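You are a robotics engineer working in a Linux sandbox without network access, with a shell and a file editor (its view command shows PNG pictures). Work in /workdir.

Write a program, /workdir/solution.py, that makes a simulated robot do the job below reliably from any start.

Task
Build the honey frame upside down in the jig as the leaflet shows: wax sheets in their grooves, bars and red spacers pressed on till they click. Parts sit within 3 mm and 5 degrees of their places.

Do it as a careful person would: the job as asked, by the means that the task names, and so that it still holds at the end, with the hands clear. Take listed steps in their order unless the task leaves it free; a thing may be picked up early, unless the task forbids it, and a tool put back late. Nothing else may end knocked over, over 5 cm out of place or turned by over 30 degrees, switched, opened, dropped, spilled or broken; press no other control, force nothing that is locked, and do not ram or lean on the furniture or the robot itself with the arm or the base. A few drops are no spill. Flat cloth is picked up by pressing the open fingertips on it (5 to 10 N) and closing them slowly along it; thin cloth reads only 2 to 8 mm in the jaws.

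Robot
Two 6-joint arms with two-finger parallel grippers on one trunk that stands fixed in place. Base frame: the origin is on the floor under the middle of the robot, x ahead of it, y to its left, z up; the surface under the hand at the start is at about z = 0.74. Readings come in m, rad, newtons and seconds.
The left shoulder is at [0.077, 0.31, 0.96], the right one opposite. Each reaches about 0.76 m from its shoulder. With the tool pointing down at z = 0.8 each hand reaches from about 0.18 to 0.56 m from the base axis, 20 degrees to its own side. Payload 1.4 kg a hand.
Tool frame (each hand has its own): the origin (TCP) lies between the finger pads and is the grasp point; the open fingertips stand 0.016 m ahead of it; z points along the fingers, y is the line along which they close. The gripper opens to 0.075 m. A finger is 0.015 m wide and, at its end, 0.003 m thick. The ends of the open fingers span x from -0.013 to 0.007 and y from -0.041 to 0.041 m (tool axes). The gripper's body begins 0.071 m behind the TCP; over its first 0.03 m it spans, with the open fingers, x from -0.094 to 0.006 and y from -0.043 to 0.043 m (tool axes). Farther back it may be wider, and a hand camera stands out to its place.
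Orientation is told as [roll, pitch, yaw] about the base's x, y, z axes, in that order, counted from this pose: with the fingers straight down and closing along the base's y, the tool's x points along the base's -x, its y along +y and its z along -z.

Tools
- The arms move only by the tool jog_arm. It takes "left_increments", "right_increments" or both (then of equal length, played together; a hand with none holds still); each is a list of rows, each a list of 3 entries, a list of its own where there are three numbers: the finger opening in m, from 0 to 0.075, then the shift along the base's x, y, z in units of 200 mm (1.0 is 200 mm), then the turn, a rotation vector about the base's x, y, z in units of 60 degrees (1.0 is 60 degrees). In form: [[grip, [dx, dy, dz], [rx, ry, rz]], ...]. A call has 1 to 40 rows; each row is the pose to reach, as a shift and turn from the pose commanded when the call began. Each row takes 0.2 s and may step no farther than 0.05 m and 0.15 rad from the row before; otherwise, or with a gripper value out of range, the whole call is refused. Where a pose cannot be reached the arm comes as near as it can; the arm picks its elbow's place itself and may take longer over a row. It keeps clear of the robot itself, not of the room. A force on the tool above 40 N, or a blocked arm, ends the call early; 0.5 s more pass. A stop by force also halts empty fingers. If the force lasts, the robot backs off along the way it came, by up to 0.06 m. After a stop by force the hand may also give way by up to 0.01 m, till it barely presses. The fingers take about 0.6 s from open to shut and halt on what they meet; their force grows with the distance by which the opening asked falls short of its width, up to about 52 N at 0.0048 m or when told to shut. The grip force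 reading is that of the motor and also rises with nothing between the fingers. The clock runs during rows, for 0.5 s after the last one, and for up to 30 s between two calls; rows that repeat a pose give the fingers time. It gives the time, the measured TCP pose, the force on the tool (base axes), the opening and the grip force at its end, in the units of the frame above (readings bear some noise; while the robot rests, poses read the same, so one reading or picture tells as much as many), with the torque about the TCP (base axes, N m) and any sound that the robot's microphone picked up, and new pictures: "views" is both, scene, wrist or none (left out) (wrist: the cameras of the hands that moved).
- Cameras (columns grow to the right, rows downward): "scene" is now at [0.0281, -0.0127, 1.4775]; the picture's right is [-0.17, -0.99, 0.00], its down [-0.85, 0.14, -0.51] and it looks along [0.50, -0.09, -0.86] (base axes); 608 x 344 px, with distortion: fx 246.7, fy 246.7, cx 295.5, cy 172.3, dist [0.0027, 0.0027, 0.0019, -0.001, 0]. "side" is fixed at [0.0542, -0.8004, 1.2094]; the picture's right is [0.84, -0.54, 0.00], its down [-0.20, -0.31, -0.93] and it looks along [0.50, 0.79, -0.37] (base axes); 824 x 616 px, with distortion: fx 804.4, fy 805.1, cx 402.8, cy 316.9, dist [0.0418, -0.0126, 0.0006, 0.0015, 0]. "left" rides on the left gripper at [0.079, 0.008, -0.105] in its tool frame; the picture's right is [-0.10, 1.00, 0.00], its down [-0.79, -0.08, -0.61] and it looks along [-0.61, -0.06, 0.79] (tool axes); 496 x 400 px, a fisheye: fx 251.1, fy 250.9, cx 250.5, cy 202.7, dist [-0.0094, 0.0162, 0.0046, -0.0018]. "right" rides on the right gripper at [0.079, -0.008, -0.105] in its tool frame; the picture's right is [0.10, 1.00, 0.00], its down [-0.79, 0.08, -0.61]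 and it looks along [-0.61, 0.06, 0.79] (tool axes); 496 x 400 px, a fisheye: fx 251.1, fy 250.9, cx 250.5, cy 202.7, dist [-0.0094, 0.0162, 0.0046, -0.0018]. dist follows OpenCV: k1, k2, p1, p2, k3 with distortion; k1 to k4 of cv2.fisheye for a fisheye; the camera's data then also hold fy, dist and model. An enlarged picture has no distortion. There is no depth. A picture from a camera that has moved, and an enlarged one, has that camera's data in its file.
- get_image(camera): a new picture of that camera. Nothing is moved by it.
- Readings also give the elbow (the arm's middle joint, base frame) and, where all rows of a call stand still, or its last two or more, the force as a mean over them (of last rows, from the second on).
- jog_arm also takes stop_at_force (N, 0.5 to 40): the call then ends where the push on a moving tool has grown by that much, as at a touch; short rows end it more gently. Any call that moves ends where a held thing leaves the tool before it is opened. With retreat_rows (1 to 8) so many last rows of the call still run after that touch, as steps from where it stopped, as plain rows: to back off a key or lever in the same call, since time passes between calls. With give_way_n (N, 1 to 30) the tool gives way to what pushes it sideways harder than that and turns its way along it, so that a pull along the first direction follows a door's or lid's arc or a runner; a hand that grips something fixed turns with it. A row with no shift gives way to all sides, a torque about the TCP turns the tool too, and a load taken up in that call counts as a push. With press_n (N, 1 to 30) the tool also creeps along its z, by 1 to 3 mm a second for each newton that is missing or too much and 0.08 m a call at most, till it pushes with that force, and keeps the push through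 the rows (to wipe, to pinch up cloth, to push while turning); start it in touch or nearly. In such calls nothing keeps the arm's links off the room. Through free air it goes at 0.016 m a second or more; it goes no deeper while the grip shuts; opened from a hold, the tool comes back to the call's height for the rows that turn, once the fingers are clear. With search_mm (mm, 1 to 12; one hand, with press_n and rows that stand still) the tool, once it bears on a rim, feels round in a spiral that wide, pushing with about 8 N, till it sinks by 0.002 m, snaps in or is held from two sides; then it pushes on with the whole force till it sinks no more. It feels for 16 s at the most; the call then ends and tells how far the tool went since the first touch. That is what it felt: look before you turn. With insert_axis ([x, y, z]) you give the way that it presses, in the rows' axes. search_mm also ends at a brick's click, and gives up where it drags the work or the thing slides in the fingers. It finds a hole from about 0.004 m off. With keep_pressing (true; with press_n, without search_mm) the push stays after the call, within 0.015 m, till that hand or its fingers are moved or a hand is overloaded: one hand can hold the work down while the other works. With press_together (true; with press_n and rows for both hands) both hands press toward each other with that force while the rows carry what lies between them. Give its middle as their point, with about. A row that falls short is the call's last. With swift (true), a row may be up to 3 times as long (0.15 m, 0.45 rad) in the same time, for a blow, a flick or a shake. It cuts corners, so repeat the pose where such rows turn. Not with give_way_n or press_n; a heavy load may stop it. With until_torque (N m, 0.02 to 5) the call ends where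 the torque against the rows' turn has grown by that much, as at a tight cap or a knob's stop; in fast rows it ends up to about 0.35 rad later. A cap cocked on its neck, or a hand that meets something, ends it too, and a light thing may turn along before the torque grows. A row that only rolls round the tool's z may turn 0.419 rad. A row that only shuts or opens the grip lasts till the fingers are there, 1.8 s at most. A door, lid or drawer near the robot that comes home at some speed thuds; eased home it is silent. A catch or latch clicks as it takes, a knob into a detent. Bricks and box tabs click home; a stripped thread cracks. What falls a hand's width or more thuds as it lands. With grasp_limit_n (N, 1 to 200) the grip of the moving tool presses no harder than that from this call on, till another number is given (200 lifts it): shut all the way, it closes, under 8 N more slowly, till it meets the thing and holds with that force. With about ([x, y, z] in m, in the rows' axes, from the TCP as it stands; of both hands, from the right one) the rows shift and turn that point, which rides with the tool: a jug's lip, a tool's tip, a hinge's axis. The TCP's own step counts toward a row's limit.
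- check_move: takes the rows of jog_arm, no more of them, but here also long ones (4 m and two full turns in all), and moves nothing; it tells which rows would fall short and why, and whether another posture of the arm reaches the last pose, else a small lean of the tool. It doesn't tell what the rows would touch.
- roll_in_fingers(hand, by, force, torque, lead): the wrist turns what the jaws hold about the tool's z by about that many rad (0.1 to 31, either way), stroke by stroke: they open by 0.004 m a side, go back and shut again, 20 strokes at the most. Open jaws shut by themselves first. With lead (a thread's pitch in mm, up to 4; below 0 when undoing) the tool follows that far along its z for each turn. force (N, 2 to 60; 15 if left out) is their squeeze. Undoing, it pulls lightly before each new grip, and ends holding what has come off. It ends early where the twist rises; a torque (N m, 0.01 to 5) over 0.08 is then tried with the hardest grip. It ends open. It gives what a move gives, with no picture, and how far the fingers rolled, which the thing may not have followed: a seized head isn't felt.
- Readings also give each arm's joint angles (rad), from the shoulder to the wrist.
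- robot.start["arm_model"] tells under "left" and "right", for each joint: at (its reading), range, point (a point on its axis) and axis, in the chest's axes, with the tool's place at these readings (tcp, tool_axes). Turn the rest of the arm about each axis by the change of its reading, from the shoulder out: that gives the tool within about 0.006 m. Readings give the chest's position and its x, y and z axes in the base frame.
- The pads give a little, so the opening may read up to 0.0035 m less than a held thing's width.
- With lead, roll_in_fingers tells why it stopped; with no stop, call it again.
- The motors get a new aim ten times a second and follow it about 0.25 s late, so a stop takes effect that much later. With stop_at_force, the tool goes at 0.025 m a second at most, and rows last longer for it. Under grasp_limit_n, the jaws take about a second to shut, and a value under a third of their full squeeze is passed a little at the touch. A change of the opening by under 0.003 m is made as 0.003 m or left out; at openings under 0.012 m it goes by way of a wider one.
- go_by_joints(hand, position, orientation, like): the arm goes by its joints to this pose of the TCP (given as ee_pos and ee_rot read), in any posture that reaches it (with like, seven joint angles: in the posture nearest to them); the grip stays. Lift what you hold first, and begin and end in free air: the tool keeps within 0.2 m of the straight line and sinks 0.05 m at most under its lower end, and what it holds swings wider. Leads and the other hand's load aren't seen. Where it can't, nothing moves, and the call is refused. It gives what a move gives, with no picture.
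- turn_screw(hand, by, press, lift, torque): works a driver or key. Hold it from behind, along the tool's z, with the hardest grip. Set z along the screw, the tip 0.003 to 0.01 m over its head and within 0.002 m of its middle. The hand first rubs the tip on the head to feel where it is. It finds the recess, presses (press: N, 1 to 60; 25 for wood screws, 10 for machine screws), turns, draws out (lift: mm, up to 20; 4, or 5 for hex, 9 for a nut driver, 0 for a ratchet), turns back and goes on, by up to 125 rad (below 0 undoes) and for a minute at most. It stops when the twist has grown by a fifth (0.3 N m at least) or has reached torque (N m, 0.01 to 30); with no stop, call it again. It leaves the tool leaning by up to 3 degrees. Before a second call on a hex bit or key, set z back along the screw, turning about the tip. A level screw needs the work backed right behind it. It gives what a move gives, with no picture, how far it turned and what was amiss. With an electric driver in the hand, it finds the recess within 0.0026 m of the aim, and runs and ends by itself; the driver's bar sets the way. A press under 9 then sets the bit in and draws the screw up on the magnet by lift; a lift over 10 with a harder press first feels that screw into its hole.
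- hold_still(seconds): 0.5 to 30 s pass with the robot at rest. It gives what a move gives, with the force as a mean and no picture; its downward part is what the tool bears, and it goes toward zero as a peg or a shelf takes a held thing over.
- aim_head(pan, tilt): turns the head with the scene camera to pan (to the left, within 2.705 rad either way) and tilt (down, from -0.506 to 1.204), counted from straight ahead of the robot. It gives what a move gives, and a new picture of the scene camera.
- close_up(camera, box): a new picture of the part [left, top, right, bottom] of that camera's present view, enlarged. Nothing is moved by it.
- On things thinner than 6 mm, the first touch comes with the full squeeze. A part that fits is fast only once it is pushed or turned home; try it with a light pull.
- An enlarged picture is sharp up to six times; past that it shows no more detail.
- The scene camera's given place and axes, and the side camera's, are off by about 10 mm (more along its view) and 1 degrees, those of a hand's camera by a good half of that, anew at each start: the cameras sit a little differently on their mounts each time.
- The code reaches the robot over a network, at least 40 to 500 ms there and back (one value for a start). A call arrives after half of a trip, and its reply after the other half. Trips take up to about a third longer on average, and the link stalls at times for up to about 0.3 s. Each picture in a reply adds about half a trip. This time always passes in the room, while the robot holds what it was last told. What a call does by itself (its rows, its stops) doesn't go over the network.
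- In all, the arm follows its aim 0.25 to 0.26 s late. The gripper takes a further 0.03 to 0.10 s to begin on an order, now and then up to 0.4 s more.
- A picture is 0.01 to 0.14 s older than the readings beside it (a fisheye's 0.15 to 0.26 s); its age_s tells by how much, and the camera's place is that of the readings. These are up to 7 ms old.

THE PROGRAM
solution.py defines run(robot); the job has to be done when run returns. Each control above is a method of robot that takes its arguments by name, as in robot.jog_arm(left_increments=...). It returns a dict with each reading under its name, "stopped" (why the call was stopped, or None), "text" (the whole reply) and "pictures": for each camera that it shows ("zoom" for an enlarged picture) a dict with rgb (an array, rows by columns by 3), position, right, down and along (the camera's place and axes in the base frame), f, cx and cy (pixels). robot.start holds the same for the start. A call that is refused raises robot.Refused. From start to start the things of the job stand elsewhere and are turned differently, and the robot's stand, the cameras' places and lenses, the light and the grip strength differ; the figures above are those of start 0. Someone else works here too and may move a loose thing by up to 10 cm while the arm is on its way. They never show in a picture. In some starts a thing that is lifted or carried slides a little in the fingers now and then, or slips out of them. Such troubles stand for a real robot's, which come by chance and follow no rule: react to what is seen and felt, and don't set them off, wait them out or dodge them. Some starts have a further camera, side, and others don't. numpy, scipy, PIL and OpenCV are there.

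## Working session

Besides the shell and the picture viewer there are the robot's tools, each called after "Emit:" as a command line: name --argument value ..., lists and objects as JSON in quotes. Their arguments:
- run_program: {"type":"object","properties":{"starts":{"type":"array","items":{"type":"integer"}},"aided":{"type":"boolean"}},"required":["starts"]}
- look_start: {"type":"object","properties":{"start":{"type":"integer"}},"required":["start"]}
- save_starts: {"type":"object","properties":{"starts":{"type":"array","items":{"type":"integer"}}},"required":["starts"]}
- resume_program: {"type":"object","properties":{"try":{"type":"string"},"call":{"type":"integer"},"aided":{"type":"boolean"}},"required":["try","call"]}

Start 0 reads:
clock: 0.0
left_ee_pos: [0.2727, 0.4488, 0.9619]
left_ee_rot: [0.01, 0.012, 0.005]
left_wrist_force: [0.0, 0.1, 0.3]
left_ft_torque: [0.02, -0.02, -0.01]
left_gripper_width: 0.0751
left_grip_force: 0.1
left_joint angles: [-0.518, 0.101, 0.0, 1.792, 1.253, 1.585, -0.513]
left_elbow: [0.101, 0.323, 1.2231]
right_ee_pos: [0.2976, -0.1502, 1.0142]
right_ee_rot: [0.007, 0.0, 0.005]
right_wrist_force: [0.1, 0.1, -0.3]
right_ft_torque: [0.04, -0.01, -0.02]
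right_gripper_width: 0.0751
right_grip_force: 0.0
right_joint angles: [0.485, 0.183, 0.0, 1.489, 1.466, 1.564, 0.482]
right_elbow: [0.1201, -0.268, 1.2199]
chest position: [0.0001, 0.0001, 0.9601]
chest axes: [[1.0, 0.0004, 0.0], [-0.0004, 1.0, 0.0], [0.0, 0.0, 1.0]]
head pan, tilt: [-0.169, 1.033]
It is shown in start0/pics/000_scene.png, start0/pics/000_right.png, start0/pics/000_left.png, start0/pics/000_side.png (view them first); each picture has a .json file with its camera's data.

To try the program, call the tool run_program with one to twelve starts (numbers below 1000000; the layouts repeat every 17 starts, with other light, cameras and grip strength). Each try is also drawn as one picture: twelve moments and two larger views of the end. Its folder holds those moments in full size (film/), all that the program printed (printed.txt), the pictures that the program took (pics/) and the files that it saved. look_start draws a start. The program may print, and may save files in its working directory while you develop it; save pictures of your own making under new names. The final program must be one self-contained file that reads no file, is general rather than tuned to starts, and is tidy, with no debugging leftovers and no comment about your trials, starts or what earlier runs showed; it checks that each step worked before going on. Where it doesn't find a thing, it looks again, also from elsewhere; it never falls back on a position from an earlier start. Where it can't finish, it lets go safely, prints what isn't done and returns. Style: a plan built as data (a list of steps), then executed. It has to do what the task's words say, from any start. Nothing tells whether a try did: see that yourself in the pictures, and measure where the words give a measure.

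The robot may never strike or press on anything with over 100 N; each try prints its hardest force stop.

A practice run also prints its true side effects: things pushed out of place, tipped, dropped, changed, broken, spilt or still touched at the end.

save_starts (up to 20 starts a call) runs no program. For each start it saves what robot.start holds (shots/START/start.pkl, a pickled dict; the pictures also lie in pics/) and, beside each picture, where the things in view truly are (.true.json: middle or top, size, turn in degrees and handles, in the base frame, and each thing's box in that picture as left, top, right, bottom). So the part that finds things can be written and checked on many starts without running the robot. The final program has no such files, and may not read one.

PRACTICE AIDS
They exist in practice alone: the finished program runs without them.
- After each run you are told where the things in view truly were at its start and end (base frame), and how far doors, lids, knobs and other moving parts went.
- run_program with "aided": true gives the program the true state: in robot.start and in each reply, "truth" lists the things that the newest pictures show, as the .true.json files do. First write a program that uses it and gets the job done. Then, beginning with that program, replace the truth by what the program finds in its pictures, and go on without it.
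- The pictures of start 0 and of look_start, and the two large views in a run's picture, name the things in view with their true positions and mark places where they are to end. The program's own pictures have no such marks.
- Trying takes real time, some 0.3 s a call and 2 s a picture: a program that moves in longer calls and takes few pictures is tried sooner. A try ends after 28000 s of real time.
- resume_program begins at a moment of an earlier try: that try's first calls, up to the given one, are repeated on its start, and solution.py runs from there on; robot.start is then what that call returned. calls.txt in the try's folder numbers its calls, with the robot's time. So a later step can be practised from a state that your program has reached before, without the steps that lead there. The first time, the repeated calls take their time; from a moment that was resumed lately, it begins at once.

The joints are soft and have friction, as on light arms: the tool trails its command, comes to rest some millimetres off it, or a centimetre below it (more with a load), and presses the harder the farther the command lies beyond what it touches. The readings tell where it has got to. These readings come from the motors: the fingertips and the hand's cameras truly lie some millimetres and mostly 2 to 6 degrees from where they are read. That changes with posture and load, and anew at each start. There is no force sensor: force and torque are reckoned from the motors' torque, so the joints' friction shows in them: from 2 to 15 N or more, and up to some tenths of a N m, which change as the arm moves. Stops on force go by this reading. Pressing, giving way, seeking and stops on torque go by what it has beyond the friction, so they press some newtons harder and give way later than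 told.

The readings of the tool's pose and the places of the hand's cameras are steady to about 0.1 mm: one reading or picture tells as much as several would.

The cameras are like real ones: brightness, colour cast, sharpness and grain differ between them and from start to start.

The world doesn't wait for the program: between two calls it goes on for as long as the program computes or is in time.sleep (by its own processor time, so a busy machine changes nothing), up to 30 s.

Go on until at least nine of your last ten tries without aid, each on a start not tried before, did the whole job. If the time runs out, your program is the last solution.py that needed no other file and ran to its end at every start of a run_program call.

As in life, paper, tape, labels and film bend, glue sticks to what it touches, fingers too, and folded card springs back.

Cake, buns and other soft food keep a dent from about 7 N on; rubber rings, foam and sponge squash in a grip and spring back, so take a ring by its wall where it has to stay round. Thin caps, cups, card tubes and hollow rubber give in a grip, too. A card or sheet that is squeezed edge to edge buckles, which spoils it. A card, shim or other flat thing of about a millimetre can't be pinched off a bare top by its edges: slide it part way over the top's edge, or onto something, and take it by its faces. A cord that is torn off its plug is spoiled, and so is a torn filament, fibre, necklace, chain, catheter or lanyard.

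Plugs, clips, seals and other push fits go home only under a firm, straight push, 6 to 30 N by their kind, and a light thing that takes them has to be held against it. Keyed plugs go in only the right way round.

```bash
cd /workdir; ls -laR . | head -50; cat start0/pics/*.json; nproc; free -g; python3 -c "import cv2, numpy, scipy; print(cv2.__version__, numpy.__version__, scipy.__version__)"; python3 --version; pip list 2>/dev/null
```

```text
.:
total 16
drwxr-xr-x  4 agent agent 4096 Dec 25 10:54 .
drwxr-xr-x 22 root  root  4096 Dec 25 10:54 ..
drwxr-xr-x  2 agent agent 4096 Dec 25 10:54 pics
drwxr-xr-x  3 agent agent 4096 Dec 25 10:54 start0

./pics:
total 8
drwxr-xr-x 2 agent agent 4096 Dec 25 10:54 .
drwxr-xr-x 4 agent agent 4096 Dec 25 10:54 ..

./start0:
total 12
drwxr-xr-x 3 agent agent 4096 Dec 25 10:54 .
drwxr-xr-x 4 agent agent 4096 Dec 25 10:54 ..
drwxr-xr-x 2 agent agent 4096 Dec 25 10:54 pics

./start0/pics:
total 1652
drwxr-xr-x 2 agent agent   4096 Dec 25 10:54 .
drwxr-xr-x 3 agent agent   4096 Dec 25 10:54 ..
-rw-r--r-- 1 agent agent    272 Jan  1  1970 000_left.json
-rw-r--r-- 1 agent agent 271764 Jan  1  1970 000_left.png
-rw-r--r-- 1 agent agent    273 Jan  1  1970 000_right.json
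-rw-r--r-- 1 agent agent 307004 Jan  1  1970 000_right.png
-rw-r--r-- 1 agent agent    276 Jan  1  1970 000_scene.json
-rw-r--r-- 1 agent agent 309471 Jan  1  1970 000_scene.png
-rw-r--r-- 1 agent agent    275 Jan  1  1970 000_side.json
-rw-r--r-- 1 agent agent 770385 Jan  1  1970 000_side.png
{"position": [0.1946, 0.455, 1.0682], "right": [0.0932, 0.9956, 0.0092], "down": [0.7946, -0.08, 0.6019], "along": [0.5999, -0.0488, -0.7986], "f": 251.1, "cx": 250.5, "cy": 202.7, "fy": 250.9, "dist": [-0.0094, 0.0162, 0.0046, -0.0018], "model": "fisheye", "age_s": 0.17}{"position": [0.2186, -0.1583, 1.1191], "right": [-0.1021, 0.9947, 0.0079], "down": [0.7865, 0.0759, 0.613], "along": [0.6092, 0.0688, -0.79], "f": 251.1, "cx": 250.5, "cy": 202.7, "fy": 250.9, "dist": [-0.0094, 0.0162, 0.0046, -0.0018], "model": "fisheye", "age_s": 0.224}{"position": [0.0281, -0.0127, 1.4775], "right": [-0.1684, -0.9857, 0.0], "down": [-0.847, 0.1447, -0.5116], "along": [0.5043, -0.0861, -0.8592], "f": 246.7, "cx": 295.5, "cy": 172.3, "fy": 246.7, "dist": [0.0027, 0.0027, 0.0019, -0.001, 0], "model": "radial", "age_s": 0.015}{"position": [0.0542, -0.8004, 1.2094], "right": [0.8444, -0.5357, 0.0], "down": [-0.196, -0.309, -0.9306], "along": [0.4985, 0.7858, -0.3659], "f": 804.4, "cx": 402.8, "cy": 316.9, "fy": 805.1, "dist": [0.0418, -0.0126, 0.0006, 0.0015, 0], "model": "radial", "age_s": 0.118}2
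               total        used        free      shared  buff/cache   available
Mem:               3           0           3           0           0           3
Swap:              0           0           0
4.12.0 2.3.5 1.16.1
Python 3.13.15
```

View /workdir/start0/pics/000_scene.png

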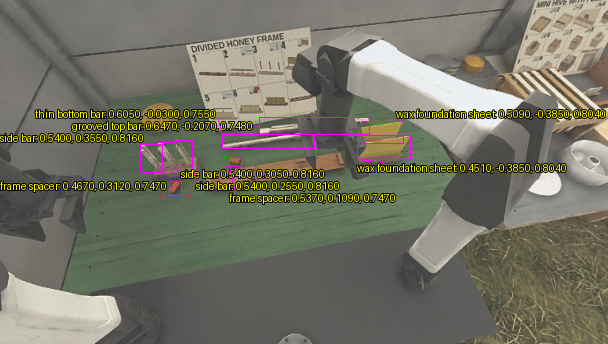

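View /workdir/start0/pics/000_right.png

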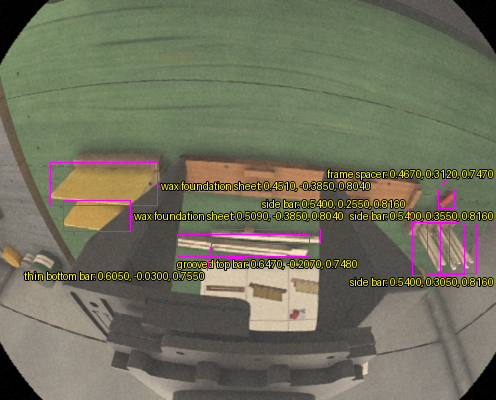

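View /workdir/start0/pics/000_left.png

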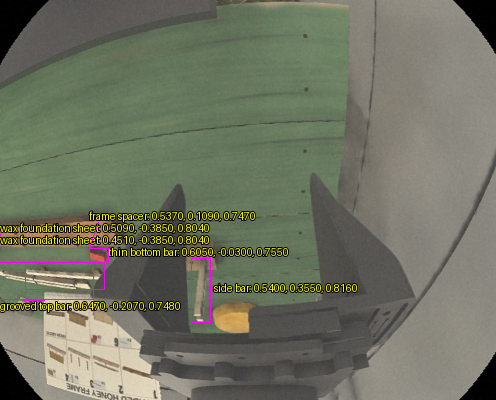

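View /workdir/start0/pics/000_side.png

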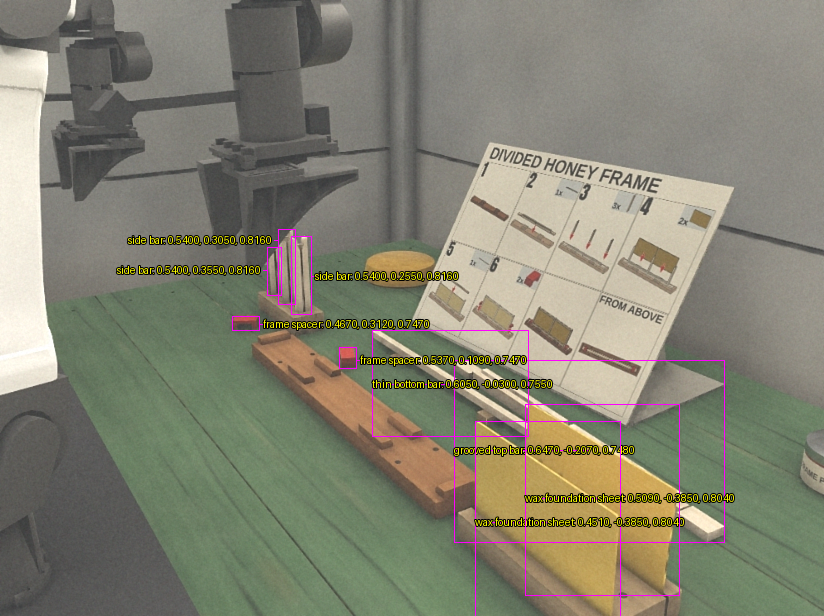

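Emit:
save_starts --starts '[0,1,2,3,4,5,6,7,8,9,10,11,12,13,14,15,16]'

```text
shots/0: start.pkl, pics/000_scene.true.json, pics/000_right.true.json, pics/000_left.true.json, pics/000_side.true.json
shots/1: start.pkl, pics/000_scene.true.json, pics/000_right.true.json, pics/000_left.true.json, pics/000_side.true.json
shots/2: start.pkl, pics/000_scene.true.json, pics/000_right.true.json, pics/000_left.true.json, pics/000_side.true.json
shots/3: start.pkl, pics/000_scene.true.json, pics/000_right.true.json, pics/000_left.true.json, pics/000_side.true.json
shots/4: start.pkl, pics/000_scene.true.json, pics/000_right.true.json, pics/000_left.true.json, pics/000_side.true.json
shots/5: start.pkl, pics/000_scene.true.json, pics/000_right.true.json, pics/000_left.true.json, pics/000_side.true.json
shots/6: start.pkl, pics/000_scene.true.json, pics/000_right.true.json, pics/000_left.true.json, pics/000_side.true.json
shots/7: start.pkl, pics/000_scene.true.json, pics/000_right.true.json, pics/000_left.true.json, pics/000_side.true.json
shots/8: start.pkl, pics/000_scene.true.json, pics/000_right.true.json, pics/000_left.true.json, pics/000_side.true.json
shots/9: start.pkl, pics/000_scene.true.json, pics/000_right.true.json, pics/000_left.true.json, pics/000_side.true.json
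shots/10: start.pkl, pics/000_scene.true.json, pics/000_right.true.json, pics/000_left.true.json, pics/000_side.true.json
shots/11: start.pkl, pics/000_scene.true.json, pics/000_right.true.json, pics/000_left.true.json, pics/000_side.true.json
shots/12: start.pkl, pics/000_scene.true.json, pics/000_right.true.json, pics/000_left.true.json, pics/000_side.true.json
shots/13: start.pkl, pics/000_scene.true.json, pics/000_right.true.json, pics/000_left.true.json, pics/000_side.true.json
shots/14: start.pkl, pics/000_scene.true.json, pics/000_right.true.json, pics/000_left.true.json, pics/000_side.true.json
shots/15: start.pkl, pics/000_scene.true.json, pics/000_right.true.json, pics/000_left.true.json, pics/000_side.true.json
shots/16: start.pkl, pics/000_scene.true.json, pics/000_right.true.json, pics/000_left.true.json, pics/000_side.true.json
```

```bash
cd /workdir; ls -R shots/0 shots/1; for c in scene right left side; do echo; echo $c; cat shots/0/pics/000_$c.true.json; done; python3 -c "
import pickle
d=pickle.load(open('shots/0/start.pkl','rb'))
for k,v in d.items():
    if k=='pictures':
        for c,p in v.items(): print(c,{a:(b.shape if a=='rgb' else b) for a,b in p.items()})
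    else: print(k,':',v)
"
```

```text
shots/0:
pics
start.pkl

shots/0/pics:
000_left.json
000_left.png
000_left.true.json
000_right.json
000_right.png
000_right.true.json
000_scene.json
000_scene.png
000_scene.true.json
000_side.json
000_side.png
000_side.true.json

shots/1:
pics
start.pkl

shots/1/pics:
000_left.json
000_left.png
000_left.true.json
000_right.json
000_right.png
000_right.true.json
000_scene.json
000_scene.png
000_scene.true.json
000_side.json
000_side.png
000_side.true.json

scene
{"time_s": 0.0, "things": [{"name": "grooved top bar", "centre": [0.647, -0.207, 0.748], "size": [0.432, 0.022, 0.016], "yaw": 87.0, "tilt": 0, "foot_top_z": [0.74, 0.756], "box": [259, 117, 369, 134]}, {"name": "wax foundation sheet", "centre": [0.451, -0.385, 0.804], "size": [0.169, 0.002, 0.116], "yaw": -90.0, "tilt": 1, "foot_top_z": [0.746, 0.862], "box": [357, 135, 410, 159]}, {"name": "wax foundation sheet", "centre": [0.509, -0.385, 0.804], "size": [0.169, 0.002, 0.116], "yaw": -90.0, "tilt": 1, "foot_top_z": [0.746, 0.862], "box": [361, 121, 403, 143]}, {"name": "side bar", "centre": [0.54, 0.355, 0.816], "size": [0.009, 0.022, 0.14], "yaw": -90.0, "tilt": 0, "foot_top_z": [0.746, 0.886], "box": [140, 144, 162, 172]}, {"name": "side bar", "centre": [0.54, 0.305, 0.816], "size": [0.009, 0.022, 0.14], "yaw": -90.0, "tilt": 0, "foot_top_z": [0.746, 0.886], "box": [157, 142, 177, 169]}, {"name": "side bar", "centre": [0.54, 0.255, 0.816], "size": [0.009, 0.022, 0.14], "yaw": -90.0, "tilt": 0, "foot_top_z": [0.746, 0.886], "box": [175, 140, 192, 167]}, {"name": "thin bottom bar", "centre": [0.605, -0.03, 0.755], "size": [0.356, 0.01, 0.01], "yaw": -90.0, "tilt": 0, "foot_top_z": [0.75, 0.76], "box": [222, 134, 314, 148]}, {"name": "frame spacer", "centre": [0.467, 0.312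, 0.747], "size": [0.02, 0.037, 0.015], "yaw": -122.0, "tilt": 0, "foot_top_z": [0.74, 0.755], "box": [169, 181, 181, 195]}, {"name": "frame spacer", "centre": [0.537, 0.109, 0.747], "size": [0.02, 0.037, 0.015], "yaw": -24.0, "tilt": 0, "foot_top_z": [0.74, 0.755], "box": [229, 157, 241, 166]}]}
right
{"time_s": 0.0, "things": [{"name": "grooved top bar", "centre": [0.647, -0.207, 0.748], "size": [0.432, 0.022, 0.016], "yaw": 87.0, "tilt": 0, "foot_top_z": [0.74, 0.756], "box": [177, 234, 309, 256]}, {"name": "wax foundation sheet", "centre": [0.451, -0.385, 0.804], "size": [0.169, 0.002, 0.116], "yaw": -90.0, "tilt": 1, "foot_top_z": [0.746, 0.862], "box": [50, 162, 157, 205]}, {"name": "wax foundation sheet", "centre": [0.509, -0.385, 0.804], "size": [0.169, 0.002, 0.116], "yaw": -90.0, "tilt": 1, "foot_top_z": [0.746, 0.862], "box": [63, 200, 130, 231]}, {"name": "side bar", "centre": [0.54, 0.355, 0.816], "size": [0.009, 0.022, 0.14], "yaw": -90.0, "tilt": 0, "foot_top_z": [0.746, 0.886], "box": [440, 223, 476, 273]}, {"name": "side bar", "centre": [0.54, 0.305, 0.816], "size": [0.009, 0.022, 0.14], "yaw": -90.0, "tilt": 0, "foot_top_z": [0.746, 0.886], "box": [427, 223, 464, 274]}, {"name": "side bar", "centre": [0.54, 0.255, 0.816], "size": [0.009, 0.022, 0.14], "yaw": -90.0, "tilt": 0, "foot_top_z": [0.746, 0.886], "box": [412, 222, 449, 275]}, {"name": "thin bottom bar", "centre": [0.605, -0.03, 0.755], "size": [0.356, 0.01, 0.01], "yaw": -90.0, "tilt": 0, "foot_top_z": [0.75, 0.76], "box": [211, 229, 320, 243]}, {"name": "frame spacer", "centre": [0.467, 0.312, 0.747], "size": [0.02, 0.037, 0.015], "yaw": -122.0, "tilt": 0, "foot_top_z": [0.74, 0.755], "box": [438, 189, 454, 208]}, {"name": "frame spacer", "centre": [0.537, 0.109, 0.747], "size": [0.02, 0.037,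 0.015], "yaw": -24.0, "tilt": 0, "foot_top_z": [0.74, 0.755]}]}
left
{"time_s": 0.0, "things": [{"name": "grooved top bar", "centre": [0.647, -0.207, 0.748], "size": [0.432, 0.022, 0.016], "yaw": 87.0, "tilt": 0, "foot_top_z": [0.74, 0.756], "box": [-5, 262, 93, 299]}, {"name": "wax foundation sheet", "centre": [0.451, -0.385, 0.804], "size": [0.169, 0.002, 0.116], "yaw": -90.0, "tilt": 1, "foot_top_z": [0.746, 0.862], "box": [-39, 228, -15, 260]}, {"name": "wax foundation sheet", "centre": [0.509, -0.385, 0.804], "size": [0.169, 0.002, 0.116], "yaw": -90.0, "tilt": 1, "foot_top_z": [0.746, 0.862], "box": [-38, 242, -3, 286]}, {"name": "side bar", "centre": [0.54, 0.355, 0.816], "size": [0.009, 0.022, 0.14], "yaw": -90.0, "tilt": 0, "foot_top_z": [0.746, 0.886], "box": [191, 258, 210, 322]}, {"name": "side bar", "centre": [0.54, 0.305, 0.816], "size": [0.009, 0.022, 0.14], "yaw": -90.0, "tilt": 0, "foot_top_z": [0.746, 0.886]}, {"name": "side bar", "centre": [0.54, 0.255, 0.816], "size": [0.009, 0.022, 0.14], "yaw": -90.0, "tilt": 0, "foot_top_z": [0.746, 0.886]}, {"name": "thin bottom bar", "centre": [0.605, -0.03, 0.755], "size": [0.356, 0.01, 0.01], "yaw": -90.0, "tilt": 0, "foot_top_z": [0.75, 0.76], "box": [25, 262, 104, 289]}, {"name": "frame spacer", "centre": [0.467, 0.312, 0.747], "size": [0.02, 0.037, 0.015], "yaw": -122.0, "tilt": 0, "foot_top_z": [0.74, 0.755]}, {"name": "frame spacer", "centre": [0.537, 0.109, 0.747], "size": [0.02, 0.037, 0.015], "yaw": -24.0, "tilt": 0, "foot_top_z": [0.74, 0.755], "box": [89, 248, 108, 263]}]}
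side
{"time_s": 0.0, "things": [{"name": "grooved top bar", "centre": [0.647, -0.207, 0.748], "size": [0.432, 0.022, 0.016], "yaw": 87.0, "tilt": 0, "foot_top_z": [0.74, 0.756], "box": [454, 360, 724, 542]}, {"name": "wax foundation sheet", "centre": [0.451, -0.385, 0.804], "size": [0.169, 0.002, 0.116], "yaw": -90.0, "tilt": 1, "foot_top_z": [0.746, 0.862], "box": [475, 421, 620, 623]}, {"name": "wax foundation sheet", "centre": [0.509, -0.385, 0.804], "size": [0.169, 0.002, 0.116], "yaw": -90.0, "tilt": 1, "foot_top_z": [0.746, 0.862], "box": [525, 404, 679, 595]}, {"name": "side bar", "centre": [0.54, 0.355, 0.816], "size": [0.009, 0.022, 0.14], "yaw": -90.0, "tilt": 0, "foot_top_z": [0.746, 0.886], "box": [267, 247, 281, 295]}, {"name": "side bar", "centre": [0.54, 0.305, 0.816], "size": [0.009, 0.022, 0.14], "yaw": -90.0, "tilt": 0, "foot_top_z": [0.746, 0.886], "box": [278, 229, 295, 304]}, {"name": "side bar", "centre": [0.54, 0.255, 0.816], "size": [0.009, 0.022, 0.14], "yaw": -90.0, "tilt": 0, "foot_top_z": [0.746, 0.886], "box": [291, 236, 311, 314]}, {"name": "thin bottom bar", "centre": [0.605, -0.03, 0.755], "size": [0.356, 0.01, 0.01], "yaw": -90.0, "tilt": 0, "foot_top_z": [0.75, 0.76], "box": [372, 330, 528, 436]}, {"name": "frame spacer", "centre": [0.467, 0.312, 0.747], "size": [0.02, 0.037, 0.015], "yaw": -122.0, "tilt": 0, "foot_top_z": [0.74, 0.755], "box": [232, 316, 259, 330]}, {"name": "frame spacer", "centre": [0.537, 0.109, 0.747], "size": [0.02, 0.037, 0.015], "yaw": -24.0, "tilt": 0, "foot_top_z": [0.74, 0.755], "box": [339, 347, 356, 368]}]}stopped : None
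text : clock: 0.0
left_ee_pos: [0.2727, 0.4488, 0.9619]
left_ee_rot: [0.01, 0.012, 0.005]
left_wrist_force: [0.0, 0.1, 0.3]
left_ft_torque: [0.02, -0.02, -0.01]
left_gripper_width: 0.0751
left_grip_force: 0.1
left_joint angles: [-0.518, 0.101, 0.0, 1.792, 1.253, 1.585, -0.513]
left_elbow: [0.101, 0.323, 1.2231]
right_ee_pos: [0.2976, -0.1502, 1.0142]
right_ee_rot: [0.007, 0.0, 0.005]
right_wrist_force: [0.1, 0.1, -0.3]
right_ft_torque: [0.04, -0.01, -0.02]
right_gripper_width: 0.0751
right_grip_force: 0.0
right_joint angles: [0.485, 0.183, 0.0, 1.489, 1.466, 1.564, 0.482]
right_elbow: [0.1201, -0.268, 1.2199]
chest position: [0.0001, 0.0001, 0.9601]
chest axes: [[1.0, 0.0004, 0.0], [-0.0004, 1.0, 0.0], [0.0, 0.0, 1.0]]
head pan, tilt: [-0.169, 1.033]
clock : 0.0
left_ee_pos : [0.2727, 0.4488, 0.9619]
left_ee_rot : [0.01, 0.012, 0.005]
left_wrist_force : [0.0, 0.1, 0.3]
left_ft_torque : [0.02, -0.02, -0.01]
left_gripper_width : 0.0751
left_grip_force : 0.1
left_joint angles : [-0.518, 0.101, 0.0, 1.792, 1.253, 1.585, -0.513]
left_elbow : [0.101, 0.323, 1.2231]
right_ee_pos : [0.2976, -0.1502, 1.0142]
right_ee_rot : [0.007, 0.0, 0.005]
right_wrist_force : [0.1, 0.1, -0.3]
right_ft_torque : [0.04, -0.01, -0.02]
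right_gripper_width : 0.0751
right_grip_force : 0.0
right_joint angles : [0.485, 0.183, 0.0, 1.489, 1.466, 1.564, 0.482]
right_elbow : [0.1201, -0.268, 1.2199]
chest position : [0.0001, 0.0001, 0.9601]
chest axes : [[1.0, 0.0004, 0.0], [-0.0004, 1.0, 0.0], [0.0, 0.0, 1.0]]
head pan, tilt : [-0.169, 1.033]
scene {'position': array([ 0.0281, -0.0127,  1.4775]), 'right': array([-0.1684, -0.9857,  0.    ]), 'down': array([-0.847 ,  0.1447, -0.5116]), 'along': array([ 0.5043, -0.0861, -0.8592]), 'f': 246.7, 'cx': 295.5, 'cy': 172.3, 'fy': 246.7, 'dist': array([ 0.0027,  0.0027,  0.0019, -0.001 ,  0.    ]), 'model': 'radial', 'age_s': 0.015, 'rgb': (344, 608, 3)}
right {'position': array([ 0.2186, -0.1583,  1.1191]), 'right': array([-0.1021,  0.9947,  0.0079]), 'down': array([0.7865, 0.0759, 0.613 ]), 'along': array([ 0.6092,  0.0688, -0.79  ]), 'f': 251.1, 'cx': 250.5, 'cy': 202.7, 'fy': 250.9, 'dist': array([-0.0094,  0.0162,  0.0046, -0.0018]), 'model': 'fisheye', 'age_s': 0.224, 'rgb': (400, 496, 3)}
left {'position': array([0.1946, 0.455 , 1.0682]), 'right': array([0.0932, 0.9956, 0.0092]), 'down': array([ 0.7946, -0.08  ,  0.6019]), 'along': array([ 0.5999, -0.0488, -0.7986]), 'f': 251.1, 'cx': 250.5, 'cy': 202.7, 'fy': 250.9, 'dist': array([-0.0094,  0.0162,  0.0046, -0.0018]), 'model': 'fisheye', 'age_s': 0.17, 'rgb': (400, 496, 3)}
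side {'position': array([ 0.0542, -0.8004,  1.2094]), 'right': array([ 0.8444, -0.5357,  0.    ]), 'down': array([-0.196 , -0.309 , -0.9306]), 'along': array([ 0.4985,  0.7858, -0.3659]), 'f': 804.4, 'cx': 402.8, 'cy': 316.9, 'fy': 805.1, 'dist': array([ 0.0418, -0.0126,  0.0006,  0.0015,  0.    ]), 'model': 'radial', 'age_s': 0.118, 'rgb': (616, 824, 3)}
arm_model : {'left': {'at': [-0.51766, 0.10158, 0.0, 1.79245, 1.25297, 1.58528, -0.51313], 'range': [[-2.58309, 3.01942], [-1.53589, 2.05949], [0.0, 0.0], [0.03491, 3.05433], [-1.53589, 1.53589], [0.03491, 3.10669], [-2.05949, 2.05949]], 'point': [[0.06, 0.3, -0.0409], [0.0774, 0.3099, 0.0], [0.0774, 0.3099, 0.0], [0.1007, 0.3231, 0.2626], [0.3191, 0.4475, 0.2417], [0.3531, 0.4669, 0.1675], [0.3183, 0.4477, 0.1324]], 'axis': [[0.0, 0.0, -1.0], [-0.4948, 0.869, 0.0], [0.0, 0.0, 0.0], [-0.4948, 0.869, 0.0], [-0.4948, 0.869, 0.0], [0.869, 0.4948, -0.0055], [0.012, -0.0099, 0.9999]], 'slides': [False, False, False, False, False, False, False], 'tcp': [0.2727, 0.4488, 0.0019], 'tool_axes': [[-0.9999, -0.0046, 0.0119], [-0.0045, 0.9999, 0.01], [-0.012, 0.0099, -0.9999]]}, 'right': {'at': [0.48573, 0.18361, 0.0, 1.48894, 1.4652, 1.56434, 0.48119], 'range': [[-2.58309, 3.01942], [-1.53589, 2.05949], [0.0, 0.0], [0.03491, 3.05433], [-1.53589, 1.53589], [0.03491, 3.10669], [-2.05949, 2.05949]], 'point': [[0.06, -0.3, -0.0409], [0.0777, -0.2906, 0.0], [0.0777, -0.2906, 0.0], [0.1203, -0.2681, 0.2596], [0.3412, -0.1515, 0.2944], [0.3764, -0.133, 0.2205], [0.3415, -0.1511, 0.1851]], 'axis': [[0.0, 0.0, 1.0], [-0.4668, 0.8843, 0.0], [0.0, 0.0, 0.0], [-0.4668, 0.8843, 0.0], [-0.4668, 0.8843, 0.0], [-0.8843, -0.4668, -0.0039], [0.0004, 0.0076, -1.0]], 'slides': [False, False, False, False, False, False, False], 'tcp': [0.2976, -0.1503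, 0.0541], 'tool_axes': [[-1.0, -0.0046, -0.0004], [-0.0046, 1.0, 0.0076], [0.0004, 0.0076, -1.0]]}}
```

```bash
cd /workdir; cat > /tmp/m.py <<'E'
import pickle, json, numpy as np
from PIL import Image
ims=[]
for s in range(17):
    d=pickle.load(open(f'shots/{s}/start.pkl','rb'))
    print('START',s, list(d['pictures']), d['left_ee_pos'], d['right_ee_pos'], d['head pan, tilt'], d['chest position'], d['pictures']['scene']['position'], d['pictures']['scene']['f'], d['pictures']['scene']['rgb'].shape, d['pictures']['left']['f'], d['pictures']['left']['rgb'].shape)
    seen={}
    for c in d['pictures']:
        t=json.load(open(f'shots/{s}/pics/000_{c}.true.json'))
        for th in t['things']:
            seen[(th['name'],tuple(th['centre']))]=th
    for k in sorted(seen):
        th=seen[k]; print('   ',th['name'],th['centre'],th['size'],th['yaw'],th['tilt'])
    ims.append(d['pictures']['scene']['rgb'])
for k in range(3):
    W=Image.new('RGB',(608*2,344*3))
    for i,im in enumerate(ims[k*6:k*6+6]):
        W.paste(Image.fromarray(im),((i%2)*608,(i//2)*344))
    W.save(f'/tmp/scenes{k}.png')
E
python3 /tmp/m.py
```

```text
START 0 ['scene', 'right', 'left', 'side'] [0.2727, 0.4488, 0.9619] [0.2976, -0.1502, 1.0142] [-0.169, 1.033] [0.0001, 0.0001, 0.9601] [ 0.0281 -0.0127  1.4775] 246.7 (344, 608, 3) 251.1 (400, 496, 3)
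    frame spacer [0.467, 0.312, 0.747] [0.02, 0.037, 0.015] -122.0 0
    frame spacer [0.537, 0.109, 0.747] [0.02, 0.037, 0.015] -24.0 0
    grooved top bar [0.647, -0.207, 0.748] [0.432, 0.022, 0.016] 87.0 0
    side bar [0.54, 0.255, 0.816] [0.009, 0.022, 0.14] -90.0 0
    side bar [0.54, 0.305, 0.816] [0.009, 0.022, 0.14] -90.0 0
    side bar [0.54, 0.355, 0.816] [0.009, 0.022, 0.14] -90.0 0
    thin bottom bar [0.605, -0.03, 0.755] [0.356, 0.01, 0.01] -90.0 0
    wax foundation sheet [0.451, -0.385, 0.804] [0.169, 0.002, 0.116] -90.0 1
    wax foundation sheet [0.509, -0.385, 0.804] [0.169, 0.002, 0.116] -90.0 1
START 1 ['scene', 'right', 'left', 'side'] [0.2827, 0.4361, 0.9534] [0.3368, -0.2043, 0.9644] [-0.234, 1.103] [0.0002, -0.0002, 0.9601] [ 0.0219 -0.0161  1.4725] 288.7 (344, 608, 3) 251.1 (400, 496, 3)
    frame spacer [0.296, 0.083, 0.747] [0.02, 0.037, 0.015] -70.0 0
    frame spacer [0.62, 0.275, 0.747] [0.02, 0.037, 0.015] 95.0 0
    grooved top bar [0.556, -0.136, 0.748] [0.432, 0.022, 0.016] -86.0 0
    side bar [0.54, 0.205, 0.816] [0.009, 0.022, 0.14] -90.0 0
    side bar [0.54, 0.255, 0.816] [0.009, 0.022, 0.14] -90.0 0
    side bar [0.54, 0.305, 0.816] [0.009, 0.022, 0.14] -90.0 0
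    thin bottom bar [0.653, -0.107, 0.745] [0.356, 0.01, 0.01] -103.0 90
    wax foundation sheet [0.451, -0.435, 0.804] [0.169, 0.002, 0.116] -90.0 1
    wax foundation sheet [0.509, -0.435, 0.804] [0.169, 0.002, 0.116] -90.0 1
START 2 ['scene', 'right', 'left', 'side'] [0.2412, 0.489, 0.9959] [0.2811, -0.4347, 0.9621] [0.178, 1.058] [-0.0002, -0.0001, 0.96] [0.0261 0.013  1.4757] 256.2 (344, 608, 3) 251.1 (400, 496, 3)
    frame spacer [0.301, 0.296, 0.747] [0.02, 0.037, 0.015] -119.0 0
    frame spacer [0.388, 0.475, 0.747] [0.02, 0.037, 0.015] 145.0 0
    grooved top bar [0.555, 0.039, 0.748] [0.432, 0.022, 0.016] -86.0 0
    side bar [0.54, 0.305, 0.816] [0.009, 0.022, 0.14] -90.0 0
    side bar [0.54, 0.355, 0.816] [0.009, 0.022, 0.14] -90.0 0
    side bar [0.54, 0.405, 0.816] [0.009, 0.022, 0.14] -90.0 0
    thin bottom bar [0.605, 0.02, 0.755] [0.356, 0.01, 0.01] -90.0 0
    wax foundation sheet [0.451, -0.335, 0.804] [0.169, 0.002, 0.116] -90.0 1
    wax foundation sheet [0.509, -0.335, 0.804] [0.169, 0.002, 0.116] -90.0 1
START 3 ['scene', 'right', 'left', 'side'] [0.251, 0.4784, 1.006] [0.3136, -0.1117, 0.965] [-0.009, 0.911] [0.0, -0.0002, 0.9601] [ 3.8100e-02 -7.0000e-04  1.4872e+00] 251.4 (344, 608, 3) 251.1 (400, 496, 3)
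    frame spacer [0.524, 0.411, 0.747] [0.02, 0.037, 0.015] -75.0 0
    frame spacer [0.708, 0.239, 0.747] [0.02, 0.037, 0.015] 55.0 0
    grooved top bar [0.557, -0.016, 0.748] [0.432, 0.022, 0.016] -89.0 0
    side bar [0.54, 0.255, 0.816] [0.009, 0.022, 0.14] -90.0 0
    side bar [0.54, 0.305, 0.816] [0.009, 0.022, 0.14] -90.0 0
    side bar [0.54, 0.355, 0.816] [0.009, 0.022, 0.14] -90.0 0
    thin bottom bar [0.606, -0.028, 0.755] [0.356, 0.01, 0.01] -90.0 0
    wax foundation sheet [0.451, -0.385, 0.804] [0.169, 0.002, 0.116] -90.0 1
    wax foundation sheet [0.509, -0.385, 0.804] [0.169, 0.002, 0.116] -90.0 1
START 4 ['scene', 'right', 'left', 'side'] [0.2651, 0.4613, 0.9628] [0.3012, -0.1433, 0.9648] [-0.091, 1.065] [-0.0, -0.0, 0.9599] [ 0.0265 -0.0066  1.4751] 258.1 (344, 608, 3) 251.1 (400, 496, 3)
    frame spacer [0.262, 0.22, 0.747] [0.02, 0.037, 0.015] -15.0 0
    frame spacer [0.333, 0.132, 0.747] [0.02, 0.037, 0.015] -41.0 0
    grooved top bar [0.528, -0.006, 0.748] [0.432, 0.022, 0.016] -90.0 0
    side bar [0.54, 0.255, 0.816] [0.009, 0.022, 0.14] -90.0 0
    side bar [0.54, 0.305, 0.816] [0.009, 0.022, 0.14] -90.0 0
    side bar [0.54, 0.355, 0.816] [0.009, 0.022, 0.14] -90.0 0
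    thin bottom bar [0.607, -0.049, 0.755] [0.356, 0.01, 0.01] -92.0 0
    wax foundation sheet [0.451, -0.385, 0.804] [0.169, 0.002, 0.116] -90.0 1
    wax foundation sheet [0.509, -0.385, 0.804] [0.169, 0.002, 0.116] -90.0 1
START 5 ['scene', 'right', 'left', 'side'] [0.2304, 0.5012, 1.0171] [0.2867, -0.4198, 0.9595] [-0.073, 1.014] [0.0001, 0.0001, 0.9599] [ 0.0305 -0.0057  1.479 ] 265.6 (344, 608, 3) 251.1 (400, 496, 3)
    frame spacer [0.397, 0.252, 0.747] [0.02, 0.037, 0.015] -130.0 0
    frame spacer [0.449, 0.403, 0.747] [0.02, 0.037, 0.015] -82.0 0
    grooved top bar [0.548, 0.095, 0.748] [0.432, 0.022, 0.016] -88.0 0
    mini feeder lid [0.29, -0.795, 0.753] [0.157, 0.157, 0.027] -90.0 0
    side bar [0.54, 0.355, 0.816] [0.009, 0.022, 0.14] -90.0 0
    side bar [0.54, 0.405, 0.816] [0.009, 0.022, 0.14] -90.0 0
    side bar [0.54, 0.455, 0.816] [0.009, 0.022, 0.14] -90.0 0
    thin bottom bar [0.609, 0.058, 0.755] [0.356, 0.01, 0.01] -91.0 0
    wax foundation sheet [0.451, -0.285, 0.804] [0.169, 0.002, 0.116] -90.0 1
    wax foundation sheet [0.509, -0.285, 0.804] [0.169, 0.002, 0.116] -90.0 1
START 6 ['scene', 'right', 'left', 'side'] [0.2702, 0.4564, 0.9623] [0.3015, -0.144, 0.9643] [-0.068, 1.0] [-0.0001, 0.0, 0.96] [ 0.0317 -0.0053  1.4801] 295.4 (344, 608, 3) 251.1 (400, 496, 3)
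    frame spacer [0.395, 0.005, 0.747] [0.02, 0.037, 0.015] -5.0 0
    frame spacer [0.577, 0.169, 0.747] [0.02, 0.037, 0.015] 157.0 0
    grooved top bar [0.682, 0.025, 0.748] [0.432, 0.022, 0.016] 91.0 0
    side bar [0.54, 0.255, 0.816] [0.009, 0.022, 0.14] -90.0 0
    side bar [0.54, 0.305, 0.816] [0.009, 0.022, 0.14] -90.0 0
    side bar [0.54, 0.355, 0.816] [0.009, 0.022, 0.14] -90.0 0
    thin bottom bar [0.632, -0.05, 0.745] [0.356, 0.01, 0.01] -89.0 0
    wax foundation sheet [0.451, -0.385, 0.804] [0.169, 0.002, 0.116] -90.0 1
    wax foundation sheet [0.509, -0.385, 0.804] [0.169, 0.002, 0.116] -90.0 1
START 7 ['scene', 'right', 'left', 'side'] [0.2383, 0.4897, 0.9628] [0.281, -0.4322, 0.9609] [-0.194, 0.993] [0.0002, -0.0002, 0.9599] [ 0.0309 -0.015   1.4806] 218.4 (344, 608, 3) 251.1 (400, 496, 3)
    frame spacer [0.471, 0.344, 0.747] [0.02, 0.037, 0.015] -128.0 0
    frame spacer [0.503, 0.484, 0.747] [0.02, 0.037, 0.015] -76.0 0
    grooved top bar [0.672, 0.002, 0.748] [0.432, 0.022, 0.016] 92.0 0
    side bar [0.54, 0.305, 0.816] [0.009, 0.022, 0.14] -90.0 0
    side bar [0.54, 0.355, 0.816] [0.009, 0.022, 0.14] -90.0 0
    side bar [0.54, 0.405, 0.816] [0.009, 0.022, 0.14] -90.0 0
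    thin bottom bar [0.551, -0.081, 0.745] [0.356, 0.01, 0.01] -88.0 0
    wax foundation sheet [0.451, -0.335, 0.804] [0.169, 0.002, 0.116] -90.0 1
    wax foundation sheet [0.509, -0.335, 0.804] [0.169, 0.002, 0.116] -90.0 1
START 8 ['scene', 'right', 'left', 'side'] [0.2458, 0.4831, 0.9954] [0.3157, -0.1057, 0.965] [-0.105, 0.901] [0.0002, 0.0, 0.9602] [ 0.0384 -0.0089  1.4883] 225.6 (344, 608, 3) 251.1 (400, 496, 3)
    frame spacer [0.405, 0.312, 0.747] [0.02, 0.037, 0.015] 56.0 0
    frame spacer [0.693, 0.333, 0.747] [0.02, 0.037, 0.015] -156.0 0
    grooved top bar [0.376, -0.073, 0.748] [0.432, 0.022, 0.016] -92.0 0
    side bar [0.54, 0.305, 0.816] [0.009, 0.022, 0.14] -90.0 0
    side bar [0.54, 0.355, 0.816] [0.009, 0.022, 0.14] -90.0 0
    side bar [0.54, 0.405, 0.816] [0.009, 0.022, 0.14] -90.0 0
    thin bottom bar [0.566, 0.007, 0.745] [0.356, 0.01, 0.01] -97.0 0
    wax foundation sheet [0.451, -0.335, 0.804] [0.169, 0.002, 0.116] -90.0 1
    wax foundation sheet [0.509, -0.335, 0.804] [0.169, 0.002, 0.116] -90.0 1
START 9 ['scene', 'right', 'left', 'side'] [0.3505, 0.1851, 0.9647] [0.3188, -0.0965, 0.9645] [-0.037, 1.002] [-0.0002, -0.0, 0.96] [ 0.0316 -0.0029  1.4799] 212.8 (344, 608, 3) 251.1 (400, 496, 3)
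    frame spacer [0.59, 0.174, 0.747] [0.02, 0.037, 0.015] -118.0 0
    frame spacer [0.709, 0.253, 0.747] [0.02, 0.037, 0.015] -9.0 0
    grooved top bar [0.325, 0.024, 0.748] [0.432, 0.022, 0.016] 97.0 0
    side bar [0.54, 0.255, 0.816] [0.009, 0.022, 0.14] -90.0 0
    side bar [0.54, 0.305, 0.816] [0.009, 0.022, 0.14] -90.0 0
    side bar [0.54, 0.355, 0.816] [0.009, 0.022, 0.14] -90.0 0
    thin bottom bar [0.585, -0.047, 0.752] [0.356, 0.01, 0.01] -72.0 2
    wax foundation sheet [0.451, -0.385, 0.804] [0.169, 0.002, 0.116] -90.0 1
    wax foundation sheet [0.509, -0.385, 0.804] [0.169, 0.002, 0.116] -90.0 1
START 10 ['scene', 'right', 'left', 'side'] [0.2783, 0.4415, 0.9918] [0.3488, -0.1864, 0.9643] [-0.009, 1.033] [-0.0001, 0.0001, 0.9601] [ 2.9300e-02 -6.0000e-04  1.4775e+00] 252.7 (344, 608, 3) 251.1 (400, 496, 3)
    frame spacer [0.581, 0.114, 0.747] [0.02, 0.037, 0.015] 82.0 0
    frame spacer [0.637, 0.159, 0.747] [0.02, 0.037, 0.015] -156.0 0
    grooved top bar [0.343, -0.098, 0.748] [0.432, 0.022, 0.016] 94.0 0
    honey frame leaflet [0.784, -0.177, 0.873] [0.42, 0.193, 0.265] -84.0 0
    side bar [0.54, 0.205, 0.816] [0.009, 0.022, 0.14] -90.0 0
    side bar [0.54, 0.255, 0.816] [0.009, 0.022, 0.14] -90.0 0
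    side bar [0.54, 0.305, 0.816] [0.009, 0.022, 0.14] -90.0 0
    thin bottom bar [0.555, -0.092, 0.745] [0.356, 0.01, 0.01] -86.0 0
    wax foundation sheet [0.451, -0.435, 0.804] [0.169, 0.002, 0.116] -90.0 1
    wax foundation sheet [0.509, -0.435, 0.804] [0.169, 0.002, 0.116] -90.0 1
START 11 ['scene', 'right', 'left', 'side'] [0.288, 0.4242, 0.9645] [0.2826, -0.1782, 1.003] [-0.148, 1.028] [-0.0, 0.0001, 0.9599] [ 0.0288 -0.0112  1.4779] 282.7 (344, 608, 3) 251.1 (400, 496, 3)
    frame spacer [0.372, 0.227, 0.747] [0.02, 0.037, 0.015] -88.0 0
    frame spacer [0.619, 0.088, 0.747] [0.02, 0.037, 0.015] -113.0 0
    grooved top bar [0.564, -0.143, 0.748] [0.432, 0.022, 0.016] -91.0 0
    side bar [0.54, 0.155, 0.816] [0.009, 0.022, 0.14] -90.0 0
    side bar [0.54, 0.205, 0.816] [0.009, 0.022, 0.14] -90.0 0
    side bar [0.54, 0.255, 0.816] [0.009, 0.022, 0.14] -90.0 0
    thin bottom bar [0.605, -0.13, 0.755] [0.356, 0.01, 0.01] -90.0 0
    wax foundation sheet [0.451, -0.485, 0.804] [0.169, 0.002, 0.116] -90.0 1
    wax foundation sheet [0.509, -0.485, 0.804] [0.169, 0.002, 0.116] -90.0 1
START 12 ['scene', 'right', 'left', 'side'] [0.273, 0.447, 0.9631] [0.3641, -0.2089, 0.9639] [-0.307, 0.929] [0.0001, 0.0, 0.9599] [ 0.0331 -0.0251  1.4859] 248.8 (344, 608, 3) 251.1 (400, 496, 3)
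    frame spacer [0.393, -0.042, 0.747] [0.02, 0.037, 0.015] 34.0 0
    frame spacer [0.605, 0.353, 0.747] [0.02, 0.037, 0.015] 30.0 0
    grooved top bar [0.554, -0.047, 0.748] [0.432, 0.022, 0.016] -92.0 0
    side bar [0.54, 0.255, 0.816] [0.009, 0.022, 0.14] -90.0 0
    side bar [0.54, 0.305, 0.816] [0.009, 0.022, 0.14] -90.0 0
    side bar [0.54, 0.355, 0.816] [0.009, 0.022, 0.14] -90.0 0
    thin bottom bar [0.605, -0.029, 0.755] [0.356, 0.01, 0.01] -90.0 0
    wax foundation sheet [0.451, -0.385, 0.804] [0.169, 0.002, 0.116] -90.0 1
    wax foundation sheet [0.509, -0.385, 0.804] [0.169, 0.002, 0.116] -90.0 1
START 13 ['scene', 'right', 'left', 'side'] [0.2582, 0.4721, 1.0212] [0.2518, -0.1026, 1.0126] [-0.014, 0.939] [-0.0, 0.0001, 0.9599] [ 3.6300e-02 -1.2000e-03  1.4851e+00] 249.1 (344, 608, 3) 251.1 (400, 496, 3)
    frame spacer [0.361, 0.201, 0.747] [0.02, 0.037, 0.015] 65.0 0
    frame spacer [0.47, 0.308, 0.747] [0.02, 0.037, 0.015] 29.0 0
    grooved top bar [0.548, -0.041, 0.748] [0.432, 0.022, 0.016] -88.0 0
    side bar [0.54, 0.255, 0.816] [0.009, 0.022, 0.14] -90.0 0
    side bar [0.54, 0.305, 0.816] [0.009, 0.022, 0.14] -90.0 0
    side bar [0.54, 0.355, 0.816] [0.009, 0.022, 0.14] -90.0 0
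    thin bottom bar [0.605, -0.03, 0.755] [0.356, 0.01, 0.01] -90.0 0
    wax foundation sheet [0.451, -0.385, 0.804] [0.169, 0.002, 0.116] -90.0 1
    wax foundation sheet [0.509, -0.385, 0.804] [0.169, 0.002, 0.116] -90.0 1
START 14 ['scene', 'right', 'left', 'side'] [0.2702, 0.456, 0.9627] [0.3049, -0.1351, 0.9642] [-0.22, 1.058] [0.0, -0.0, 0.96] [ 0.0256 -0.016   1.4757] 216.8 (344, 608, 3) 251.1 (400, 496, 3)
    frame spacer [0.392, 0.319, 0.747] [0.02, 0.037, 0.015] -160.0 0
    frame spacer [0.413, 0.204, 0.747] [0.02, 0.037, 0.015] 144.0 0
    grooved top bar [0.332, -0.112, 0.748] [0.432, 0.022, 0.016] 66.0 0
    side bar [0.54, 0.205, 0.816] [0.009, 0.022, 0.14] -90.0 0
    side bar [0.54, 0.255, 0.816] [0.009, 0.022, 0.14] -90.0 0
    side bar [0.54, 0.305, 0.816] [0.009, 0.022, 0.14] -90.0 0
    thin bottom bar [0.547, -0.061, 0.745] [0.356, 0.01, 0.01] -97.0 0
    wax foundation sheet [0.451, -0.435, 0.804] [0.169, 0.002, 0.116] -90.0 1
    wax foundation sheet [0.51, -0.435, 0.804] [0.169, 0.002, 0.116] -90.0 1
START 15 ['scene', 'right', 'left', 'side'] [0.2398, 0.4917, 0.9617] [0.2687, -0.0543, 1.0076] [0.045, 1.1] [0.0001, 0.0001, 0.9601] [0.0239 0.0031 1.4728] 212.9 (344, 608, 3) 251.1 (400, 496, 3)
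    frame spacer [0.322, 0.105, 0.747] [0.02, 0.037, 0.015] -118.0 0
    frame spacer [0.655, 0.323, 0.747] [0.02, 0.037, 0.015] -36.0 0
    grooved top bar [0.542, 0.034, 0.748] [0.432, 0.022, 0.016] -87.0 0
    side bar [0.54, 0.355, 0.816] [0.009, 0.022, 0.14] -90.0 0
    side bar [0.54, 0.405, 0.816] [0.009, 0.022, 0.14] -90.0 0
    side bar [0.54, 0.455, 0.816] [0.009, 0.022, 0.14] -90.0 0
    thin bottom bar [0.605, 0.07, 0.755] [0.356, 0.01, 0.01] -90.0 0
    wax foundation sheet [0.451, -0.285, 0.804] [0.169, 0.002, 0.116] -90.0 1
    wax foundation sheet [0.509, -0.285, 0.804] [0.169, 0.002, 0.116] -90.0 1
START 16 ['scene', 'right', 'left', 'side'] [0.2691, 0.4565, 0.962] [0.3009, -0.1429, 1.0227] [-0.051, 1.014] [-0.0002, 0.0001, 0.96] [ 0.0306 -0.0038  1.479 ] 281.5 (344, 608, 3) 251.1 (400, 496, 3)
    frame spacer [0.341, 0.076, 0.747] [0.02, 0.037, 0.015] 111.0 0
    frame spacer [0.608, 0.282, 0.747] [0.02, 0.037, 0.015] -35.0 0
    grooved top bar [0.561, -0.062, 0.748] [0.432, 0.022, 0.016] -89.0 0
    side bar [0.54, 0.255, 0.816] [0.009, 0.022, 0.14] -90.0 0
    side bar [0.54, 0.305, 0.816] [0.009, 0.022, 0.14] -90.0 0
    side bar [0.54, 0.355, 0.816] [0.009, 0.022, 0.14] -90.0 0
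    thin bottom bar [0.63, -0.016, 0.745] [0.356, 0.01, 0.01] -90.0 0
    wax foundation sheet [0.451, -0.385, 0.804] [0.169, 0.002, 0.116] -90.0 1
    wax foundation sheet [0.509, -0.385, 0.804] [0.169, 0.002, 0.116] -90.0 1
```

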